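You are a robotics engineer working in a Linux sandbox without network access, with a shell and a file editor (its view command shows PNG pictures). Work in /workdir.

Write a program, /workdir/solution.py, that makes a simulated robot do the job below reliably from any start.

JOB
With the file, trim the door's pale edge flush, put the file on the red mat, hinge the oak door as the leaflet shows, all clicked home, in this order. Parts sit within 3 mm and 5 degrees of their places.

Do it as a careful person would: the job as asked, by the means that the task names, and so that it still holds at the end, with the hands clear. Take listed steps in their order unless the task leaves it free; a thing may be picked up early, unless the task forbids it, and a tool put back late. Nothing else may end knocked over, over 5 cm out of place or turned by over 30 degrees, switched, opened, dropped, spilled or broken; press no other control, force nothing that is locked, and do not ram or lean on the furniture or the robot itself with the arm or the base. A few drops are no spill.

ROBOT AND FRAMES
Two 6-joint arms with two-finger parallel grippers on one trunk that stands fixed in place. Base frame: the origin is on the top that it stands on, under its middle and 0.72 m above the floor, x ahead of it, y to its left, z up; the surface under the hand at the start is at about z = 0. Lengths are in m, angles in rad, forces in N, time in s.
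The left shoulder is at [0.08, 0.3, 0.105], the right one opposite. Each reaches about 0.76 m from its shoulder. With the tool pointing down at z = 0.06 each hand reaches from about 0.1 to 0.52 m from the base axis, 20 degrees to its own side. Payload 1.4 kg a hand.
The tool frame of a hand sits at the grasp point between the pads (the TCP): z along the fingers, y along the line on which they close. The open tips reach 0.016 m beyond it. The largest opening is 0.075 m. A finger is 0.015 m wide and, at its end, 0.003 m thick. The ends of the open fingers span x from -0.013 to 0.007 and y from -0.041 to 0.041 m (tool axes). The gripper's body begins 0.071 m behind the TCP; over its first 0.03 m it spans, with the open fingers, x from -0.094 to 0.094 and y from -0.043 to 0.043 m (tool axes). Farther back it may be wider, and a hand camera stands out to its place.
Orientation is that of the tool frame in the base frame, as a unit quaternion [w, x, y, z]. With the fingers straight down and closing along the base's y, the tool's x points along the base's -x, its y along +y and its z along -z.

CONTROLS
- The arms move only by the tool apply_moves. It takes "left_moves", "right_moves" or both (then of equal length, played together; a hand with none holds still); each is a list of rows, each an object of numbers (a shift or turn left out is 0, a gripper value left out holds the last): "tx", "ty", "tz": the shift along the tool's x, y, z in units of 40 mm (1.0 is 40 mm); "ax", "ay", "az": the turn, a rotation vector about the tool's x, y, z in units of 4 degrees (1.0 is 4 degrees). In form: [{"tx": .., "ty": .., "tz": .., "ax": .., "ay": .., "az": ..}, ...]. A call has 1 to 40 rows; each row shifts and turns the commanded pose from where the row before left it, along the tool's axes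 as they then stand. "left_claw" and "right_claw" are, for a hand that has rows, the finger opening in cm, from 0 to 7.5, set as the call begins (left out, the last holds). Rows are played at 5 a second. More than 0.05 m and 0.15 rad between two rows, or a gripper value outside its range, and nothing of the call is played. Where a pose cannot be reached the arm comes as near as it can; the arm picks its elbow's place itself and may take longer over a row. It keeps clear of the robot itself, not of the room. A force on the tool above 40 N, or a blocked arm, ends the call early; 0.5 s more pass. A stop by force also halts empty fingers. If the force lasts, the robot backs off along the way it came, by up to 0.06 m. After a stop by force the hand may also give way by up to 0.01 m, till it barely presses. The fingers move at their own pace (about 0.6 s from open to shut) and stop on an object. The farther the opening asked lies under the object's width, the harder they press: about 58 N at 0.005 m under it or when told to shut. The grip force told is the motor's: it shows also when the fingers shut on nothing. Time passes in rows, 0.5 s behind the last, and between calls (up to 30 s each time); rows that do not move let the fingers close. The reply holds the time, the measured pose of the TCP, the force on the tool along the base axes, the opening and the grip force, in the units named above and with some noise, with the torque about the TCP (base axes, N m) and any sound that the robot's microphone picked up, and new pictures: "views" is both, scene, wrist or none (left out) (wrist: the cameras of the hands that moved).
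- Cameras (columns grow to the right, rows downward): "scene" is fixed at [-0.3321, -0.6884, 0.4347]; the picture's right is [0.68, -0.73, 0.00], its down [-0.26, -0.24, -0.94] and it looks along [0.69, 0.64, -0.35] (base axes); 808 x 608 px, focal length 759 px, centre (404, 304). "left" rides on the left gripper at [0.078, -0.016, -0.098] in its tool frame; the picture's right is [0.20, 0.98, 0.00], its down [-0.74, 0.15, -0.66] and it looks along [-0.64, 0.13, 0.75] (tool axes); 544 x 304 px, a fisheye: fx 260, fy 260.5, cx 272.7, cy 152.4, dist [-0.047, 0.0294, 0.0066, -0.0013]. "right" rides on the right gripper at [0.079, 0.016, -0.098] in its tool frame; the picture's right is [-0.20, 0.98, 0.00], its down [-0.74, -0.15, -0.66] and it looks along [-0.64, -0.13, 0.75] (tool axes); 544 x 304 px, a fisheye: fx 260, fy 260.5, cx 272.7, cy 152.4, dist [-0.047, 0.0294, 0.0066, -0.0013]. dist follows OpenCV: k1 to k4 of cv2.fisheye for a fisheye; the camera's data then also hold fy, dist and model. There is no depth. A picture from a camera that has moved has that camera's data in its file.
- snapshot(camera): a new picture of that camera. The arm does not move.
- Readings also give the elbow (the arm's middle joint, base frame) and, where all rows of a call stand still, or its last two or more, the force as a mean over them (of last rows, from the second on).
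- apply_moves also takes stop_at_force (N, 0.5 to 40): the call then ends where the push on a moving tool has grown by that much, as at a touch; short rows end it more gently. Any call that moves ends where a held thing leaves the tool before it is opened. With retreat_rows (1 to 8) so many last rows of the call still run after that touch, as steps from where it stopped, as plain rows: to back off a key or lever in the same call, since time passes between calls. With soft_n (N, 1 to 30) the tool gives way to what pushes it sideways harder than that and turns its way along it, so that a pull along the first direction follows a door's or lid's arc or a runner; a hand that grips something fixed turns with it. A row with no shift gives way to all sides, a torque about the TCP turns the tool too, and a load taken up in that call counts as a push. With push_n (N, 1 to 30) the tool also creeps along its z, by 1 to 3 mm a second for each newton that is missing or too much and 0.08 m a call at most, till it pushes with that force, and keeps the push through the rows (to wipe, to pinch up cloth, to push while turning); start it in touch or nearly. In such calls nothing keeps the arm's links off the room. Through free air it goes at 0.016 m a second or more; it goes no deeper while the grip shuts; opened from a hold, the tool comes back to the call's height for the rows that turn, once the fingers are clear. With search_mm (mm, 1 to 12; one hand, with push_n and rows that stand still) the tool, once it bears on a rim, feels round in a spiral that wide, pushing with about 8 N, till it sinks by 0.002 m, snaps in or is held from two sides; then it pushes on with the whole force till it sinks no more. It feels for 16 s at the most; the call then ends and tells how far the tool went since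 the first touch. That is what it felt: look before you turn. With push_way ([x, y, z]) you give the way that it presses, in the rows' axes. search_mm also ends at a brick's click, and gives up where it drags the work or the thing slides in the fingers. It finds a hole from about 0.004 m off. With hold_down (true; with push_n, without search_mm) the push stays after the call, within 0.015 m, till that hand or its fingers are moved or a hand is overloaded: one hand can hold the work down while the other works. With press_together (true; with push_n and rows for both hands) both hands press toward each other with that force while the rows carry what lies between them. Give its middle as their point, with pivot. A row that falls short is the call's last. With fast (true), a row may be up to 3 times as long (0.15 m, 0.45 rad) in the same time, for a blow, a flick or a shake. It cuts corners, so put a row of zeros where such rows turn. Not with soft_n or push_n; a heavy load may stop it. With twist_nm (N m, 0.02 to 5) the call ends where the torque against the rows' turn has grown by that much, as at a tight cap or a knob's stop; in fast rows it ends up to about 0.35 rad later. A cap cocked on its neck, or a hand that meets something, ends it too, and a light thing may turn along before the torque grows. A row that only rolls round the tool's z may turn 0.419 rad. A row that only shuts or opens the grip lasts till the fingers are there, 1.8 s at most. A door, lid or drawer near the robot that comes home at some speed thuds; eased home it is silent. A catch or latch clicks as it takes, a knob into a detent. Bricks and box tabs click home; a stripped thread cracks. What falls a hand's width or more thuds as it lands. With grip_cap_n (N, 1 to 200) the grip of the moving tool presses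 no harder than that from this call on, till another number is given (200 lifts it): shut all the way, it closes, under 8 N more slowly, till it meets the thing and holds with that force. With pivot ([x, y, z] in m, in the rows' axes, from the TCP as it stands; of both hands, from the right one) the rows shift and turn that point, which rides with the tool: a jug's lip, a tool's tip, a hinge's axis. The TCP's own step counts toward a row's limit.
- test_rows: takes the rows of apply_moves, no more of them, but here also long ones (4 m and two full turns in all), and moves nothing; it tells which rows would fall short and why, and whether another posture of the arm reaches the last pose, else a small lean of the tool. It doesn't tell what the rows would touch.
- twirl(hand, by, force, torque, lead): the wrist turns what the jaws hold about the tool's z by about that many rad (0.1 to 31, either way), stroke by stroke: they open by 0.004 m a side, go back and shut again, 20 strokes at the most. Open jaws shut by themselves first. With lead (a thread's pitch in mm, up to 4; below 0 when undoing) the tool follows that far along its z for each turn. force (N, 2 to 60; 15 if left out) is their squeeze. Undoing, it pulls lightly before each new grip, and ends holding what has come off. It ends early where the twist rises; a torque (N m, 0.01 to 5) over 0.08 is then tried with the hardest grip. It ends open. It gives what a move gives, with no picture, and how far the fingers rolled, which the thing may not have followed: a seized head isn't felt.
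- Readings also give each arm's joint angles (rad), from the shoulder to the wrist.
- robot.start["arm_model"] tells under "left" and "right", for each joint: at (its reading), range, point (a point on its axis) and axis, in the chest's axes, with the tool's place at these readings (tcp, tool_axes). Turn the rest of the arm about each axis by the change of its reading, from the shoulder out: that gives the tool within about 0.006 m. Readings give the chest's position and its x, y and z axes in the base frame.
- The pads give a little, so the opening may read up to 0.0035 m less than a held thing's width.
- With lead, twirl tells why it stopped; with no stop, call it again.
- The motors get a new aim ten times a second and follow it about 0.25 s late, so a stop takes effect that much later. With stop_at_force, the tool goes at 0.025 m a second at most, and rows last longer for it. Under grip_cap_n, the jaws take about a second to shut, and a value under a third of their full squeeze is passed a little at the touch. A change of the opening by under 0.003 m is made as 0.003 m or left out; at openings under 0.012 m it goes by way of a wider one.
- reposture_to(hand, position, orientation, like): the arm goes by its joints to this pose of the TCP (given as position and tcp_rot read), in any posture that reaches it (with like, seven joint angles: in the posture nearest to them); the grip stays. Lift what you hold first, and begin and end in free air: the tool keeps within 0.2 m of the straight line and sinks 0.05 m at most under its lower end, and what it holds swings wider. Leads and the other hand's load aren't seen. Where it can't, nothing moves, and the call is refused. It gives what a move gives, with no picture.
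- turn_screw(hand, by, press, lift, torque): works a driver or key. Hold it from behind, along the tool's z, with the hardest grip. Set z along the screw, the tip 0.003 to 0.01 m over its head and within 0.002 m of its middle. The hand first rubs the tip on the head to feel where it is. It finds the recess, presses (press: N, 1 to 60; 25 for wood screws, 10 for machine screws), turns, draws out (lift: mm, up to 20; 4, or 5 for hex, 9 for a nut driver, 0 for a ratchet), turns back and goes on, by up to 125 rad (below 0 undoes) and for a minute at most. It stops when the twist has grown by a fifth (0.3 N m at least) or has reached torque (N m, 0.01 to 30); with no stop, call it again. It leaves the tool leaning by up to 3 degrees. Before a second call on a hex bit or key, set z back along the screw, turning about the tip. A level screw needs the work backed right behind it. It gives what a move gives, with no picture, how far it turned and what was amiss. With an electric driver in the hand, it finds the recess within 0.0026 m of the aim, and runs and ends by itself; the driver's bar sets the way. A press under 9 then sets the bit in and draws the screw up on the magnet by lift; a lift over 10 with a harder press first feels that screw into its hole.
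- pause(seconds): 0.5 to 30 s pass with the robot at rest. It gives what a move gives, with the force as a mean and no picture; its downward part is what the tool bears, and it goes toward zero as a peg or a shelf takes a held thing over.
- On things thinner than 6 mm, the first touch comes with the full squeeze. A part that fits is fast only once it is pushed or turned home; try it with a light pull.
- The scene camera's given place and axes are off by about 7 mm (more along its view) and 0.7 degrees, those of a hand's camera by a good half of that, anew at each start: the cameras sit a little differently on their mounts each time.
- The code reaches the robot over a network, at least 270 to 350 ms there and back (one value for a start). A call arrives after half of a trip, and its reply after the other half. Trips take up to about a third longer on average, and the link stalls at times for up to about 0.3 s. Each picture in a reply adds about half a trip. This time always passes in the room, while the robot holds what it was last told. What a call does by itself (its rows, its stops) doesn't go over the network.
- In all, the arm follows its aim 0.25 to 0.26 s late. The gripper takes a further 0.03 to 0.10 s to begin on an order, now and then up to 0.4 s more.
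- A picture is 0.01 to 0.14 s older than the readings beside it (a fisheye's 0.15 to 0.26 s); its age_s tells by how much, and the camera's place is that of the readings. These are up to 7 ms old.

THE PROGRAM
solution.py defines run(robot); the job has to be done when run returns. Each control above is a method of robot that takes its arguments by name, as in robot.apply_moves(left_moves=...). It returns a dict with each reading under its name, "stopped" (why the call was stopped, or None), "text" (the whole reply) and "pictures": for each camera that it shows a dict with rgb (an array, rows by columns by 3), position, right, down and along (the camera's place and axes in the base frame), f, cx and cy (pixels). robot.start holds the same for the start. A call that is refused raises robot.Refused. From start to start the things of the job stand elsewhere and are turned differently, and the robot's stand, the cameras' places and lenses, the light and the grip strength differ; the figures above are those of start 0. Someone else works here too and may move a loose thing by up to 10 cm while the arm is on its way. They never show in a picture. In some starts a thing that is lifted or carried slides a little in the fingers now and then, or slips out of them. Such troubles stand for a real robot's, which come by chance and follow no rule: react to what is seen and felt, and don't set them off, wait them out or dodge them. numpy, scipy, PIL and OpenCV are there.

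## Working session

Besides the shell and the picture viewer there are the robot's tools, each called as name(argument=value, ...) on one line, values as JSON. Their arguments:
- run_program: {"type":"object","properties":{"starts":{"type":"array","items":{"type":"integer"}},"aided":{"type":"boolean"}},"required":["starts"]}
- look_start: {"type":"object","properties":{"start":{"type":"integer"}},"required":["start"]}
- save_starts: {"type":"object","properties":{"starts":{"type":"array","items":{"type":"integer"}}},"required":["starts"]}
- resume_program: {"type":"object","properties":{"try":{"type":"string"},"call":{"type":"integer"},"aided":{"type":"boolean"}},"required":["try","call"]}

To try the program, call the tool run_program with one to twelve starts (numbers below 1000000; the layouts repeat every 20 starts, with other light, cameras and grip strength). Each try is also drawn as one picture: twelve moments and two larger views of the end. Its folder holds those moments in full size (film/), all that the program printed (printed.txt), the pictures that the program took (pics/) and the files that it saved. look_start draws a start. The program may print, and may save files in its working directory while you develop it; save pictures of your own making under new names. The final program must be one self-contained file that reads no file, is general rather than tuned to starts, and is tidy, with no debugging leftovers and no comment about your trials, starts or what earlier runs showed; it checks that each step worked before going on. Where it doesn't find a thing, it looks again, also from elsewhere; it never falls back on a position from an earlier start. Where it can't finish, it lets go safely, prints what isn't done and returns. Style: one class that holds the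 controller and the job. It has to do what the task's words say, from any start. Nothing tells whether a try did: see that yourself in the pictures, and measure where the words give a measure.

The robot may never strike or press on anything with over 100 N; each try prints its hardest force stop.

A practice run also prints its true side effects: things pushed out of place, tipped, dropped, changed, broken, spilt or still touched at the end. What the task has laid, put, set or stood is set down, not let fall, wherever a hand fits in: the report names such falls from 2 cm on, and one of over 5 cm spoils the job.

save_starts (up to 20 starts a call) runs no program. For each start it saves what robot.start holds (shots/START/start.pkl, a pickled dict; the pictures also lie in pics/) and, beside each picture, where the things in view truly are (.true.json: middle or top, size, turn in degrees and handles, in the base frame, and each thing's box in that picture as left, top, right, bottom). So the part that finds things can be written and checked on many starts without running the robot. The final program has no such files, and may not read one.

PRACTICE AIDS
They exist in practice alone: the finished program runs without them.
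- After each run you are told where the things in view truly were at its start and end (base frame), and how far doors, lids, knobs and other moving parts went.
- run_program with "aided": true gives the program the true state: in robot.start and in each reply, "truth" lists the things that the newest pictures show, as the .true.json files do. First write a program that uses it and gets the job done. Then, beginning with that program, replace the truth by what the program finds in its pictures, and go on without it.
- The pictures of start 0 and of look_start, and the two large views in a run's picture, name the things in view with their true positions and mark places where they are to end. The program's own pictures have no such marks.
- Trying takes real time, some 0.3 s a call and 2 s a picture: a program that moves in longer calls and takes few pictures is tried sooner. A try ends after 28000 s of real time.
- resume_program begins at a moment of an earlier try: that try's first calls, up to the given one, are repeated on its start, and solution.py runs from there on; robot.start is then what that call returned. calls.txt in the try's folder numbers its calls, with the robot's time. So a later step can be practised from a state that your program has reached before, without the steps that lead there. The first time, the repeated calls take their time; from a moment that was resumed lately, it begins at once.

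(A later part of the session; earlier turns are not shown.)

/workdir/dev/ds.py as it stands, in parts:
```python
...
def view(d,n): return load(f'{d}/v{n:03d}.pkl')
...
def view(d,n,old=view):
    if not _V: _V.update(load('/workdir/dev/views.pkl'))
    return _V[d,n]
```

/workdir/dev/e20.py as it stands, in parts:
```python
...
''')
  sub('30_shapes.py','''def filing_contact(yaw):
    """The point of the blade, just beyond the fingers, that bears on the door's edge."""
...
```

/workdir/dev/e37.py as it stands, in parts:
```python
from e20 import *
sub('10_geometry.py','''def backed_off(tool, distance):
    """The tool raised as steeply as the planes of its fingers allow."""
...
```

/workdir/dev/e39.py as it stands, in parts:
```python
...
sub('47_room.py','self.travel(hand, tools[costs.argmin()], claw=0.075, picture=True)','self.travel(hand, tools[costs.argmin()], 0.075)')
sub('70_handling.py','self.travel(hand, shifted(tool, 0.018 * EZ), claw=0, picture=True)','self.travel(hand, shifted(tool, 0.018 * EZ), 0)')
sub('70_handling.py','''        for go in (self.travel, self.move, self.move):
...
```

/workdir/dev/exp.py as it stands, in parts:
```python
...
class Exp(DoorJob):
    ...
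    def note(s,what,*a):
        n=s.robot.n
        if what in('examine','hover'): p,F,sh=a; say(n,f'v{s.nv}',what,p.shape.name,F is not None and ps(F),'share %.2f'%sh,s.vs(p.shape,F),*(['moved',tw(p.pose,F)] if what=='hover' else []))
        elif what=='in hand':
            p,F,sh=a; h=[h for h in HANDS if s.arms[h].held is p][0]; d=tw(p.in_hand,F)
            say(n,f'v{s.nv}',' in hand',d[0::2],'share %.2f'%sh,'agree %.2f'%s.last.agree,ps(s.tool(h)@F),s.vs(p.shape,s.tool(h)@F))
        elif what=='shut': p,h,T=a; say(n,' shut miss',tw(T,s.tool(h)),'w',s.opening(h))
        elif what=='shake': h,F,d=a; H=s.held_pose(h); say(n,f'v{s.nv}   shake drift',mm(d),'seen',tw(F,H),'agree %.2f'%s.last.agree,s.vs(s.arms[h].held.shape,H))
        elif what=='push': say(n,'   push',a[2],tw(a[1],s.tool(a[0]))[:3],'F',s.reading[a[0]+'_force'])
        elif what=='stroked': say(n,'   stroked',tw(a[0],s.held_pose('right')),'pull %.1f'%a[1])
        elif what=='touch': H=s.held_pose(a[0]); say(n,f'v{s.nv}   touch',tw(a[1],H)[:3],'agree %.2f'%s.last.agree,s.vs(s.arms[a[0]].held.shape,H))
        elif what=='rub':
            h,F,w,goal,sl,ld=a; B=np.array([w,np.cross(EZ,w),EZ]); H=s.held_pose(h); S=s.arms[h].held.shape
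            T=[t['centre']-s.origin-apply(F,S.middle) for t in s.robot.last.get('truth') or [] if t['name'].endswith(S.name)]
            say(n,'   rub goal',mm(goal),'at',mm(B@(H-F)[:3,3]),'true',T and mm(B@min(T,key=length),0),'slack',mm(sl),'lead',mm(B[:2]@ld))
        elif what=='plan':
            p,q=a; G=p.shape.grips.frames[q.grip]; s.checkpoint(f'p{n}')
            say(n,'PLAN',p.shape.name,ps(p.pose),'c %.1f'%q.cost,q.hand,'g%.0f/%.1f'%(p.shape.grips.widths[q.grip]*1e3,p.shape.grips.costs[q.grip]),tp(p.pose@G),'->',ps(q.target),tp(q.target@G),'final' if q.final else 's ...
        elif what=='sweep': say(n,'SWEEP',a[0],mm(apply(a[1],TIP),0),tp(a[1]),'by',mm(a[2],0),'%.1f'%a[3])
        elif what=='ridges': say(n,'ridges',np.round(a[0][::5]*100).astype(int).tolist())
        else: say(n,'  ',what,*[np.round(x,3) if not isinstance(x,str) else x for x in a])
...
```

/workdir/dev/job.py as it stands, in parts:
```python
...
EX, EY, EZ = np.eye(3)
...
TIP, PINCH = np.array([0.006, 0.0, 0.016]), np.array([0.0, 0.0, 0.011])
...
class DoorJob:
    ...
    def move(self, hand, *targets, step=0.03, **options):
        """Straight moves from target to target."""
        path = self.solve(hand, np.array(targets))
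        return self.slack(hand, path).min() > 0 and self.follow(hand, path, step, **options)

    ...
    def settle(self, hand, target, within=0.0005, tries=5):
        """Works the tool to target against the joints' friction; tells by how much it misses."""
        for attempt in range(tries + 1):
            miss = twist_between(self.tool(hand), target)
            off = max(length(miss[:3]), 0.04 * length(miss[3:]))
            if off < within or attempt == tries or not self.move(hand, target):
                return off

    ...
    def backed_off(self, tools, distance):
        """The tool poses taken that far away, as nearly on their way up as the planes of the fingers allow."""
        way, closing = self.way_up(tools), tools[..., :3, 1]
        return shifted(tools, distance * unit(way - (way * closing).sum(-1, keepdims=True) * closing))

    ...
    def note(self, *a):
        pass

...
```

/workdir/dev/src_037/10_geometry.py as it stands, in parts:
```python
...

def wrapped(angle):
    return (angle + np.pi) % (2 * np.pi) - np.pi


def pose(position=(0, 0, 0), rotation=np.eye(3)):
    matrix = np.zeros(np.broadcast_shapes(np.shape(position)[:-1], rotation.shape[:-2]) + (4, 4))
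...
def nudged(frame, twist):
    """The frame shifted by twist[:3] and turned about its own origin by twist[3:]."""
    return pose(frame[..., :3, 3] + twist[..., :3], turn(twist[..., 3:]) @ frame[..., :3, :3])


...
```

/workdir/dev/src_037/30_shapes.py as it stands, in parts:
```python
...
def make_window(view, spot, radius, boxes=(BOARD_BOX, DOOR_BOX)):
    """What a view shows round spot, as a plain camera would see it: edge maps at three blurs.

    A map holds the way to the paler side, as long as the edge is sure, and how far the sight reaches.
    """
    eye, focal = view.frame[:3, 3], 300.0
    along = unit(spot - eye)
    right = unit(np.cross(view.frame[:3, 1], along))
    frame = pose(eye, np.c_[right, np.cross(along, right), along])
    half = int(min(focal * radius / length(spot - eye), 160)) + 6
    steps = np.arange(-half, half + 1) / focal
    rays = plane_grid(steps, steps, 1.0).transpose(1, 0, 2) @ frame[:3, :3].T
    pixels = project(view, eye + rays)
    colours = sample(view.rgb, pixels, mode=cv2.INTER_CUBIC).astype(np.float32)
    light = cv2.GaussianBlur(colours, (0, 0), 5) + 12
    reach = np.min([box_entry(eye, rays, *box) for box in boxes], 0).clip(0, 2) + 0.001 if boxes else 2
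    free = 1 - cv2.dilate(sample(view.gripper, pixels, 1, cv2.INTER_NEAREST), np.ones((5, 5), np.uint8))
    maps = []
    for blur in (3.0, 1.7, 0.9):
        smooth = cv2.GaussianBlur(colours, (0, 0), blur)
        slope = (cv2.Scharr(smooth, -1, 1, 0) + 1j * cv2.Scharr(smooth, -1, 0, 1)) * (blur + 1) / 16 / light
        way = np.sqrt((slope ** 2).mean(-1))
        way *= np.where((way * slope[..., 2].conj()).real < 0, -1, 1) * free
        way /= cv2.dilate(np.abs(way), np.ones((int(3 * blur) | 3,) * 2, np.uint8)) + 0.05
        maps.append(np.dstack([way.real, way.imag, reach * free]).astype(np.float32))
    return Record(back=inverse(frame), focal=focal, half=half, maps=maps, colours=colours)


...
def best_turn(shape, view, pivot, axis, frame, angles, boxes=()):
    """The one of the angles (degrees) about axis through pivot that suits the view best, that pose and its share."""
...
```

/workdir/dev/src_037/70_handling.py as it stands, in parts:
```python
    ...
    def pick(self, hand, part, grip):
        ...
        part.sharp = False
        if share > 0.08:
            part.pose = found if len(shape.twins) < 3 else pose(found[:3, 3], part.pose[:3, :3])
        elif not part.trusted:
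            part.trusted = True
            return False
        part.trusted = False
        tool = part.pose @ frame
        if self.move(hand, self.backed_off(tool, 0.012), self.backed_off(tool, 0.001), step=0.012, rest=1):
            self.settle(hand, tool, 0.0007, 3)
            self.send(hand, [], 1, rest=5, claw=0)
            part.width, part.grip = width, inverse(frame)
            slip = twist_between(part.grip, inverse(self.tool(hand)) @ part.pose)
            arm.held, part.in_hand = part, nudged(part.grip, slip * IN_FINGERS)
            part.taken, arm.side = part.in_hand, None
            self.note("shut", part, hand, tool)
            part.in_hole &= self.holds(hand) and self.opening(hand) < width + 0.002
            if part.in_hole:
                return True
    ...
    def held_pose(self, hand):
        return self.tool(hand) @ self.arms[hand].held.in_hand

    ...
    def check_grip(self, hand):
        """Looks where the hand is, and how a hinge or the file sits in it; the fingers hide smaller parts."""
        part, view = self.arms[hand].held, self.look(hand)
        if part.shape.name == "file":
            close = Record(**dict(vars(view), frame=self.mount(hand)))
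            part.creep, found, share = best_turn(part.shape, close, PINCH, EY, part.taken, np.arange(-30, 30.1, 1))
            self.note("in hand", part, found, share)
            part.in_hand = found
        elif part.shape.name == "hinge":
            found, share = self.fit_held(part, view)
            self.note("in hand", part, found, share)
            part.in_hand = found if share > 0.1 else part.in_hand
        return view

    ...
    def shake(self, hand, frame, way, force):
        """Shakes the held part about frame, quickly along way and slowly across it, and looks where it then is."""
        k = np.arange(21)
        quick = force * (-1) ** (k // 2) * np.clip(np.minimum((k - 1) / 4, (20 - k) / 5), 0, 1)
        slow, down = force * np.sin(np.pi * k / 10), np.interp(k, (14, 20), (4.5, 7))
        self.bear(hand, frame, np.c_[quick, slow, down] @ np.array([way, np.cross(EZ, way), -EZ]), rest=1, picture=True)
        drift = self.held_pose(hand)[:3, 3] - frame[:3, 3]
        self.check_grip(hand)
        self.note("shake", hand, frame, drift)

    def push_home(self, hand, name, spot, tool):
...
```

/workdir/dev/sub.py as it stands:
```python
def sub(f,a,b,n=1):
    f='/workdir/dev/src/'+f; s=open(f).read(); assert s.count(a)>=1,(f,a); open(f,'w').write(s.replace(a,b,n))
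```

```bash
cd /workdir/dev; cat src/50_sight.py src/60_parts.py; cat full.py
```

```text
    # ------------------------------------------------------------------ seeing where the hands are

    def find_board(self, views, weights):
        """Lays the mat's outline over the red that the views show; tells whether it fits."""
        step, best = 0.004, (0, None)
        xs, ys = np.arange(0.0, 0.64, step), np.arange(-0.7, 0.25, step)
        size = np.round(np.array(MAT_HALF) * 2 / step).astype(int)
        outline = np.pad(np.ones(size, np.float32), 8, constant_values=-3)
        for yaw in np.radians(np.arange(-20, 21, 2)):
            grid = plane_grid(xs, ys, MAT_TOP) @ turn(EZ * yaw).T
            red = sum(weight * sample(redness(view.rgb), project(view, grid)) for view, weight in zip(views, weights))
            scores = cv2.GaussianBlur(cv2.matchTemplate(red, outline, cv2.TM_CCORR), (0, 0), 2)
            if scores.max() > best[0]:
                row, column = np.unravel_index(scores.argmax(), scores.shape) + (np.array(outline.shape) - 1) / 2
                middle = np.array([xs[0] + row * step, ys[0] + column * step - MAT_Y, 0])
                best = (scores.max(), pose(turn(EZ * yaw) @ middle, turn(EZ * yaw)))
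        if best[0] < 0.15 * size.prod():
            return False
        self.board = best[1]
        return True

    def gripper_mask(self, view, tool, opening):
        """Where the picture shows the gripper itself or lies outside the lens."""
        rows, columns = np.indices(view.rgb.shape[:2])
        mask = (np.hypot(columns - view.centre[0], rows - view.centre[1]) > 268).astype(np.uint8)
        mask[:2] = mask[-2:] = 1
        hulls = [[(x, y, -0.072) for x in (-0.09, 0.008) for y in np.linspace(-0.05, 0.05, 7)]]
        for sign in (1, -1):
            sections = [[(x, sign * (opening / 2 + y), z) for x in (back, front) for y in (0, thick)]
                        for z, back, front, thick in FINGER]
            hulls += [first + second for first, second in zip(sections, sections[1:])]
        for hull in hulls:
            fill_hull(mask, view, apply(tool, hull))
        return mask

    def calibrate_mount(self, hand, picture):
        """Places the camera on the hand by where it sees the open fingertips."""
        arm = self.arms[hand]
        view = make_view(picture, arm.mount)
        tips = TIP + np.outer((1, -1), EY) * (self.opening(hand) / 2 + 0.0015)
        found = [find_tip(view, pixel) for pixel in project(view, tips)]
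        if any(pixel is None for pixel in found):
            return
        frame = arm.mount
        for _ in range(4):
            miss = (project(view, tips, frame) - found).ravel()
            slopes = np.stack([(project(view, tips, shifted(frame, 1e-6 * axis)) - found).ravel() - miss
                               for axis in np.eye(3)], 1) / 1e-6
            frame = shifted(frame, -np.linalg.lstsq(slopes, miss, rcond=None)[0])
        if np.abs(miss).max() < 1.5 and length(frame[:3, 3] - arm.mount[:3, 3]) < 0.02:
            arm.tips.append(frame[:3, 3])
            arm.mount = pose(np.median(arm.tips, 0), frame[:3, :3])

    def picture(self, hand):
        """The picture that came with the last move, or else a new one."""
        pictures, self.reading = self.reading.get("pictures") or {}, dict(self.reading, pictures=None)
        if hand not in pictures:
            reply = self.robot.snapshot(camera=hand)
            self.listen(reply)
            pictures = reply["pictures"]
        return pictures[hand]

    def look(self, hand):
        """A picture from the hand, with the camera placed by the board's edges; an unstrained arm learns from it."""
        arm, picture = self.arms[hand], self.picture(hand)
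        joints = self.read_joints(hand) - arm.strain
        if len(arm.tips) < 5 and self.opening(hand) > 0.07:
            self.calibrate_mount(hand, picture)
        tool, points, axes = self.true_chain(hand, joints)
        view = make_view(picture, tool @ self.mount(hand))
        view.hand, view.smooth = hand, cv2.GaussianBlur(view.rgb.astype(np.float32), (0, 0), 0.7)
        view.gripper = self.gripper_mask(view, tool, self.opening(hand))
        view.blocked = cv2.dilate(self.hidden(view, tool), np.ones((9, 9), np.uint8))

        eye = view.frame[:3, 3]
        by_joint = np.vstack([np.cross(axes, eye - points).T, axes.T])
        by_mount = np.vstack([np.cross(tool[:3, :3].T, eye - apply(tool, TIP)).T, tool[:3, :3]])
        by_lean = np.vstack([np.cross((EX, EY), eye - points[0]).T, np.eye(3, 2)])
        slopes = np.hstack([np.eye(6, 3), by_joint, (by_joint * self.loads(arm, joints))[:, 1:5], by_mount, by_lean])
        doubt = slopes @ arm.doubt @ slopes.T + by_joint @ by_joint.T * 0.002 ** 2 + np.diag([4e-4] * 3 + [1e-3] * 3) ** 2
        doubt += (by_joint * arm.strain) @ (by_joint * arm.strain).T / 2
        fits = [fit_board(view, doubt, np.zeros(6), (7, 4, 3, 2.5))]
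        if fits[0][2] < 0.9:
            twists = self.random.normal(size=(7, 6)) @ np.linalg.cholesky(doubt).T * np.linspace(0, 1.5, 7)[:, None]
            fits += [fit_board(view, doubt, twist, (3, 2.5, 2.5)) for twist in twists]
        if max(fit[2] for fit in fits) < 0.7 or not arm.sighted:
            fits += [fit_board(view, doubt, twist, (7, 4, 3, 2.5)) for twist in rough_twists(view, 3 * doubt, self.random)]
        twist, left, view.agree = max(fits, key=lambda fit: fit[2])
        view.twist, view.doubt = twist, doubt
        if view.agree > (0.35 if arm.sighted else 0.6):
            gain = arm.doubt @ slopes.T @ np.linalg.inv(doubt) * (not np.any(arm.strain))
            arm.errors = arm.errors + gain @ twist
            arm.doubt = arm.doubt - gain @ (doubt - left) @ gain.T + np.diag(0.05 * gain @ twist) ** 2
            arm.sighted, view.frame, view.doubt = True, nudged(view.frame, twist), left
        view.tool = view.frame @ inverse(self.mount(hand))
        arm.local = inverse(self.true_chain(hand, joints)[0]) @ view.tool
        return view

    def hidden(self, view, tool):
        """Where the gripper or a known part may hide the board's edges."""
        mask, held = view.gripper.copy(), self.arms[view.hand].held
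        for part in self.parts:
            frame = tool @ part.in_hand if part is held else part.pose
            if (frame[:3, 3] - view.frame[:3, 3]) @ view.frame[:3, 2] > 0.03:
                for solid in part.shape.solids:
                    fill_hull(mask, view, apply(frame, solid.corners))
        return mask

    def get_bearings(self):
        """Finds the board, and lets each arm learn its errors from a few looks at it."""
        views, weights = [make_view(self.robot.start["pictures"][camera]) for camera in ("scene", "right")], [1, 0.2]
        for x, y in ((0.3, -0.3), (0.3, -0.15), (0.28, -0.42)):
            self.move("right", tool_pose((x, y, 0.22), 0, 15), rest=2, picture=True)
            views, weights = views + [make_view(self.picture("right"))], weights + [0.3]
            if self.find_board(views, weights):
                break
        else:
            return False
        for hand, side in (("right", -1), ("left", 1)):
            arm = self.arms[hand]
            stations = ((-0.05, 0.13, 0.2, -15, 15), (-0.1, 0.13, 0.13, -70, 10), (-0.03, 0.12, 0.12, 20, 20),
                        (-0.08, 0.25, 0.13, 0, 0), (-0.05, 0.05, 0.17, -30, 10), (-0.02, 0.2, 0.17, -45, 10))
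            for count, (x, y, z, yaw, pitch) in enumerate(stations):
                joints = self.solve(hand, tool_pose((x, side * y, z), side * yaw, pitch))
                if self.slack(hand, joints) > 0 and (count < 4 or not arm.sighted):
                    self.swing(hand, joints, rest=2, picture=True)
                    self.look(hand)
            if not arm.sighted:
                return False
            if hand == "right":
                self.board = self.board @ pose(-arm.errors[:3] * (1, 1, 0))
                arm.errors[:2] = 0
                self.park(hand)
        return True

    # ------------------------------------------------------------------ finding things

    def table_grid(self, height):
        """Points 2 mm apart, at that height over table, board and door."""
        grid = plane_grid(np.arange(-0.4, 0.22, 0.002), np.arange(-0.6, 0.7, 0.002), 0.0)
        grid[..., 2] = cv2.morphologyEx(height_under(self.floor, grid), cv2.MORPH_CLOSE, np.ones((23, 23))) + height
        return grid

    def fit_near(self, shape, views, ground, spot, spread, hints=()):
        """The best pose of a part near spot in the views, and the share of its edges that they confirm."""
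        windows = [make_window(view, spot, shape.radius + 1.5 * spread + 0.004) for view in views]
        count, fits = int(2000 + spread ** 2 * 1e7), []
        starts = [rest_guesses(shape, rest, spot, spread, count, self.floor, self.random) for rest in shape.rests]
        for frames in starts + [hint[None] for hint in hints]:
            fits.append(fit_shape(shape, windows, frames, lambda tried: rest_cost(shape, tried, self.floor, ground), self.random))
        frame, score = max(fits, key=lambda fit: fit[1])
        at_home = frame[2, 2] > 0.97 and length(HOLDERS[shape.name] - frame[:2, 3]).min() < 0.0025
        return levelled(shape, frame), score / len(windows) / shape.table[..., 6].sum(-1).mean() + 0.04 * at_home

    def fit_again(self, shape, view, frame, freedom, spread):
        """Like fit_near, for one view of a part that can have moved only a little, in the ways that freedom allows."""
        window = make_window(view, apply(frame, shape.middle), shape.radius + 3 * spread)
        scale, middle = np.repeat([1, 1 / (shape.radius + 0.006)], 3) * spread, frame @ pose(shape.middle)
        whole = max(edge_match(shape, window, frame[None], 2)[1][0], 0.3 * shape.table[..., 6].sum(-1).mean())

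        def cost(tried):
            off = length(twist_between(middle, tried @ pose(shape.middle)) / scale)
            return 0.06 * whole * np.sqrt(off ** 2 + 0.03)

        twists = self.random.normal(size=(1500, 6)) * scale * freedom * self.random.random((1500, 1)) * 1.5
        best, _ = fit_shape(shape, [window], nudged(middle, twists) @ pose(-shape.middle), cost, self.random, freedom)
        return best, fit_score(shape, [window], best[None], 2)[0] / whole

    def fit_held(self, part, view):
        """How a hinge has shifted and turned in the fingers since it was taken, and the share that confirms it."""
        shape, spreads = part.shape, np.array([0.002, 0.001, 0.002, 1, 0.17, 1])
        window = make_window(view, apply(view.tool @ part.taken, shape.middle), shape.radius + 0.012)
        window.back, freedom = window.back @ view.tool, IN_FINGERS + 0.5 * np.eye(6)[1]
        pinched, whole = shifted(part.taken, -PINCH), shape.table[..., 6].sum(-1).mean()

        def cost(tried):
            return 0.006 * whole * length(twist_between(pose(PINCH), tried @ inverse(pinched)) / spreads) ** 2

        twists = self.random.normal(size=(4000, 6)) * spreads * (freedom > 0) * self.random.random((4000, 1)) * 1.7
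        best, _ = fit_shape(shape, [window], nudged(pose(PINCH), twists) @ pinched, cost, self.random, freedom)
        return best, fit_score(shape, [window], best[None], 2)[0] / whole

    def fit_file(self, views):
        """The file's pose, by its black handle and grey blade, and how well they show."""
        grid, floor = self.table_grid(0.012), widened(self.floor, 6)
        disc = cv2.getStructuringElement(cv2.MORPH_ELLIPSE, (19, 19))
        dark = np.max([cv2.morphologyEx(colours[..., 0] * seen, cv2.MORPH_BLACKHAT, disc) * seen
                       for colours, seen in (grid_colours(view, grid) for view in views)], 0)
        handles = grid[widened(dark, 5) > min(0.45, 0.9 * dark.max())]
        places = handles[self.random.integers(len(handles), size=24000), :2]
        tried = np.c_[places, self.random.uniform(0, 360, 24000), 0 * places]
        for stage, scatter in enumerate((10, 6, 3, 1.5, 1, 0)):
            spots = tried[:, :3] * (1, 1, 0) + 0.135 * turn_about(EZ, tried[:, 2])[..., 0]
            frames = laid_file(spots, tried[:, 2], floor) @ pose(np.outer(tried[:, 3], EZ), turn_about(EY, tried[:, 4]))
            shares = file_match(views, frames, 0.002 * (stage > 0), 0.023) - np.abs(tried[:, 3:]) @ (30, 0.05)
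            best = np.argsort(-shares - (file_match(views, frames, 0.006, 0.017) if stage > 1 else 0))[:40]
            leans = (self.random.random((3200, 1)) < 0.4 * (stage > 0)) * (0, 0, 0, 0.0005, 0.3) + (0.001, 0.001, 0.4, 0, 0)
            tried = np.repeat(tried[best], 80, 0) + self.random.normal(size=(3200, 5)) * scatter * leans
        return frames[best[0]], shares[best[0]]

    def known(self, name):
        return [part for part in self.parts if part.shape.name == name]

    def missing(self, name):
        return len(self.known(name)) < (1 if name == "file" else len(HOLDERS[name]))

    def forget(self, part):
        self.parts = [other for other in self.parts if other is not part]

    def is_free(self, spot, margin, without=None):
        """Whether spot lies clear of the known things, the robot's own feet, the door's corner blocks and the leaflets."""
        solids = [(apply(inverse(part.pose), spot), solid.corners) for part in self.parts if part is not without
                  for solid in part.shape.solids]
        taken = any(length(point - np.clip(point, corners.min(0), corners.max(0))) < margin for point, corners in solids)
        on_plate = any((np.abs(spot - self.foot(hand))[:2] < (0.045, 0.108)).all() for hand in HANDS)
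        on_block = length(np.abs(spot - (DOOR_X, 0, DOOR_TOP)) - (*DOOR_HALF, 0)) < 0.022
        from_pole = apply(self.board, spot)[:2]
        return not (taken or on_plate or on_block or spot[0] > 0.17 or from_pole[0] < 0 or length(from_pole) < 0.06)

    def candidates(self, shape, views, lost_at):
        """Poses in which the views may show such a thing, the likeliest first."""
        if shape.name == "file":
            frame, share = self.fit_file(views)
            return [frame] if share > 0.18 else []
        grid, spread = self.table_grid(0.012), 0.028 if shape.name == "hinge" else 0.011
        patches = [patch for view in views for patch in blobs(view, grid, 1 if shape.name == "pin" else -1)]
        homes = [pose((*middle, BOARD_TOP)) for middle in HOLDERS[shape.name]]
        spots = [(apply(frame, shape.middle), 0.002, [frame]) for frame in homes]
        for spot in lost_at + [spot for _, spot in sorted(patches, key=lambda patch: -patch[0])]:
            if all(length(spot - other) > spread for other, _, hints in spots if not hints) and self.is_free(spot, 0.007):
                spots.append((spot, spread, []))
        fits, ground = [], widened(self.ground(), 2)
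        for spot, reach, hints in spots[:18]:
            shown = [in_sight(view, ring(spot + 0.006 * EZ, 0.014, 8)[0]).mean() for view in views]
            near = sorted((length(view.frame[:3, 3] - spot) / shown[i], i) for i, view in enumerate(views) if shown[i] > 0.3)
            near = [views[i] for distance, i in near[:3] if distance < 1.35 * near[0][0]]
            if near and not any(length(apply(frame, shape.middle) - spot) < shape.radius for share, frame in fits if share > 0.2):
                frame, share = self.fit_near(shape, near, ground, spot, reach, hints)
                if share > -0.02 and not hints:
                    frame, share = self.fit_near(shape, near, ground, apply(frame, shape.middle), 0.008, [frame])
                fits.append((share + 0.02 * (len(near) - 1), frame))
        frames = np.array([frame for share, frame in sorted(fits, key=lambda fit: -fit[0]) if share > 0.08]).reshape(-1, 4, 4)
        middles = apply(frames, shape.middle)
        repeats = np.tril(length(middles[:, None] - middles) < 0.008, -1).any(1)
        return [frame for frame, spot in zip(frames[~repeats], middles[~repeats]) if self.is_free(spot, 0.006)][:6]

    def examine(self, part):
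        """Settles a loose thing's pose by close views from two sides; tells whether it is there."""
        shape, spot = part.shape, apply(part.pose, part.shape.middle)
        if shape.name == "file":
            views = self.views_of(apply(part.pose, -0.09 * EX), (-25, 25), 0.27)
            frame, share = self.fit_file(views) if views else (None, 0)
        else:
            views, ground = self.views_of(spot, (-45, 45), 0.18), widened(self.ground(part), 2)
            frame, share = self.fit_near(shape, views, ground, spot, 0.008, [part.pose]) if views else (None, 0)
        self.note("examine", part, frame, share)
        if share < SURE[shape.name]:
            return part.in_hole
        moved = apply(frame, shape.middle) - spot
        part.in_hole &= length(moved[:2]) < 0.004 and frame[2, 2] > 0.985
        part.trusted &= length(moved) < 0.004
        part.pose, part.sharp = frame, shape.name == "file" or part.in_hole or self.is_free(spot + moved, 0.005, part)
        return part.sharp

    def search(self, names, spots, swerves, tried):
        """Looks at spots, and adds those of the missing things that show there; no place is tried more than twice."""
        if not any(map(self.missing, names)):
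            return
        spots = [np.r_[spot[:2], height_under(self.floor, np.array(spot)) + 0.01] for spot in spots]
        views = [view for spot in spots for view in self.views_of(spot, swerves, 0.25)]
        for name in filter(self.missing, names if views else ()):
            shape, before = self.shapes[name], len(tried)
            for frame in self.candidates(shape, views, spots if len(swerves) > 1 else []):
                spot = apply(frame, shape.middle)
                times = sum(1 + (i >= before) for i, other in enumerate(tried) if length(spot - other) < 0.008)
                if self.missing(name) and self.is_free(spot, 0.006) and times < 2:
                    part = Record(shape=shape, pose=frame, sharp=False, trusted=False, in_hole=False, seated=False,
                                  in_hand=None, misses=0, pushes=0)
                    self.parts.append(part)
                    tried.append(spot)
                    if not self.examine(part):
                        self.forget(part)

    def find(self, names, spot=None, left_out=()):
        """Looks for what is missing: round spot, where such things are kept, and then all over."""
        tried = 2 * list(left_out)
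        if spot is not None:
            self.search(names, [spot], (-50, 0, 50), tried)
        self.search(names, [(-0.05, MAT_Y)] if names == ["file"] else NEAR_SPOTS, (0,), tried)
        for swerve in (35, -35):
            self.search(names, self.foot("left")[:2] + FOOT_SPOTS, (swerve,), tried)
            self.search(names, FAR_SPOTS, (-swerve / 2,), tried)
            self.search(names, NEAR_SPOTS[::-1], (swerve,), tried)

    def find_again(self, part, spot):
        self.forget(part)
        self.find([part.shape.name], spot)

    def note(self, *a):
        pass

import sys, os; sys.path.insert(0,'/workdir/dev')
from exp import *
def run(robot):
    j=Exp(robot); j.go(j.run,1000,4500)
```

```bash
cd /workdir/dev; cat > e60.py <<'E'
from e20 import *
sub('10_geometry.py','''def wrapped(angle):
    return (angle + np.pi) % (2 * np.pi) - np.pi


''','')
sub('30_shapes.py',', maps=maps, colours=colours)',', maps=maps)')
sub('50_sight.py','''        twist, left, view.agree = max(fits, key=lambda fit: fit[2])
        view.twist, view.doubt = twist, doubt
        if view.agree >''','''        twist, left, agree = max(fits, key=lambda fit: fit[2])
        self.note("look", view, twist, agree)
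        if agree >''')
sub('50_sight.py','arm.sighted, view.frame, view.doubt = True, nudged(view.frame, twist), left','arm.sighted, view.frame = True, nudged(view.frame, twist)')
sub('70_handling.py','''        if self.move(hand, self.backed_off(tool, 0.012), self.backed_off(tool, 0.001), step=0.012, rest=1):
            self.settle(hand, tool, 0.0007, 3)
''','''        went = self.move(hand, self.backed_off(tool, 0.012), self.backed_off(tool, 0.001), step=0.012, rest=1)
        if went and self.settle(hand, tool, 0.0007, 3) < 0.007:
''')
sub('70_handling.py','''        drift = self.held_pose(hand)[:3, 3] - frame[:3, 3]
        self.check_grip(hand)
        self.note("shake", hand, frame, drift)
''','''        self.note("drift", hand, frame)
        self.check_grip(hand)
        self.note("shake", hand, frame)
''')
sub('70_handling.py','''            part.creep, found, share = best_turn(part.shape, close, PINCH, EY, part.taken, np.arange(-30, 30.1, 1))
            self.note("in hand", part, found, share)
            part.in_hand = found
''','''            part.creep, part.in_hand, _ = best_turn(part.shape, close, PINCH, EY, part.taken, np.arange(-30, 30.1, 1))
            self.note("creep", part.creep)
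''')
s=open('exp.py').read()
s=s.replace("""        if what in('examine','hover'):""","""        if what=='look': a[0].twist,a[0].agree=a[1:]
        elif what=='drift': s.drift=s.held_pose(a[0])[:3,3]-a[1][:3,3]
        elif what in('examine','hover'):""").replace("h,F,d=a; H=s.held_pose(h)","h,F=a; d=s.drift; H=s.held_pose(h)")
open('exp.py','w').write(s)
E
python e60.py; sh build.sh
cat > tidy.py <<'E'
import re,ast,sys
s=open('/workdir/dev/job.py').read()
s=re.sub(r'\n    def note\(self, \*a\):\n        pass\n','',s)
s=re.sub(r'(?m)^ +self\.note\(.*\)\n','',s)
assert 'note' not in s
open('/workdir/dev/final.py','w').write(s)
t=ast.parse(s)
loads=[n.id for n in ast.walk(t) if isinstance(n,ast.Name) and isinstance(n.ctx,ast.Load)]
attrs=[n.attr for n in ast.walk(t) if isinstance(n,ast.Attribute) and isinstance(n.ctx,ast.Load)]
for n in t.body:
    if isinstance(n,ast.FunctionDef) and n.name not in loads: print('unused function',n.name)
    if isinstance(n,ast.Assign):
        for m in ast.walk(n):
            if isinstance(m,ast.Name) and isinstance(m.ctx,ast.Store) and m.id not in loads: print('unused constant',m.id)
for f in ast.walk(t):
    if isinstance(f,ast.ClassDef):
        for m in f.body:
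            if isinstance(m,ast.FunctionDef) and m.name not in attrs: print('unused method',m.name)
    if isinstance(f,ast.FunctionDef):
        L={n.id for n in ast.walk(f) if isinstance(n,ast.Name) and isinstance(n.ctx,ast.Load)}
        for v in {n.id for n in ast.walk(f) if isinstance(n,ast.Name) and isinstance(n.ctx,ast.Store)}|{a.arg for a in f.args.args}:
            if v not in L and v not in('_','self'): print('unused in',f.name,v)
    if isinstance(f,ast.Call) and getattr(f.func,'id','')=='Record':
        for k in f.keywords:
            if k.arg and k.arg not in attrs: print('unused field',k.arg)
    if isinstance(f,ast.Attribute) and isinstance(f.ctx,ast.Store) and f.attr not in attrs: print('unused attr',f.attr)
L=s.split('\n'); print(len(L),'lines; longest',max(map(len,L)),'; over 120:',sum(len(l)>120 for l in L))
E
python tidy.py; grep -n "wrapped" *.py | grep -v "^e[0-9]\|^t[0-9]" | head -5
```

```text
unused function run
unused method __init__
2035 lines; longest 135 ; over 120: 47
```

```bash
cd /workdir; cp dev/final.py solution.py; cp -r dev/src dev/src_038; OMP_NUM_THREADS=1 timeout 500 python -W ignore dev/mock.py 036_start234 hinge 1 2>&1 | tail -3 | cut -c1-200
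```

```text
CAPPED
 end call 251 real 39 wait 0 cpu 40
```

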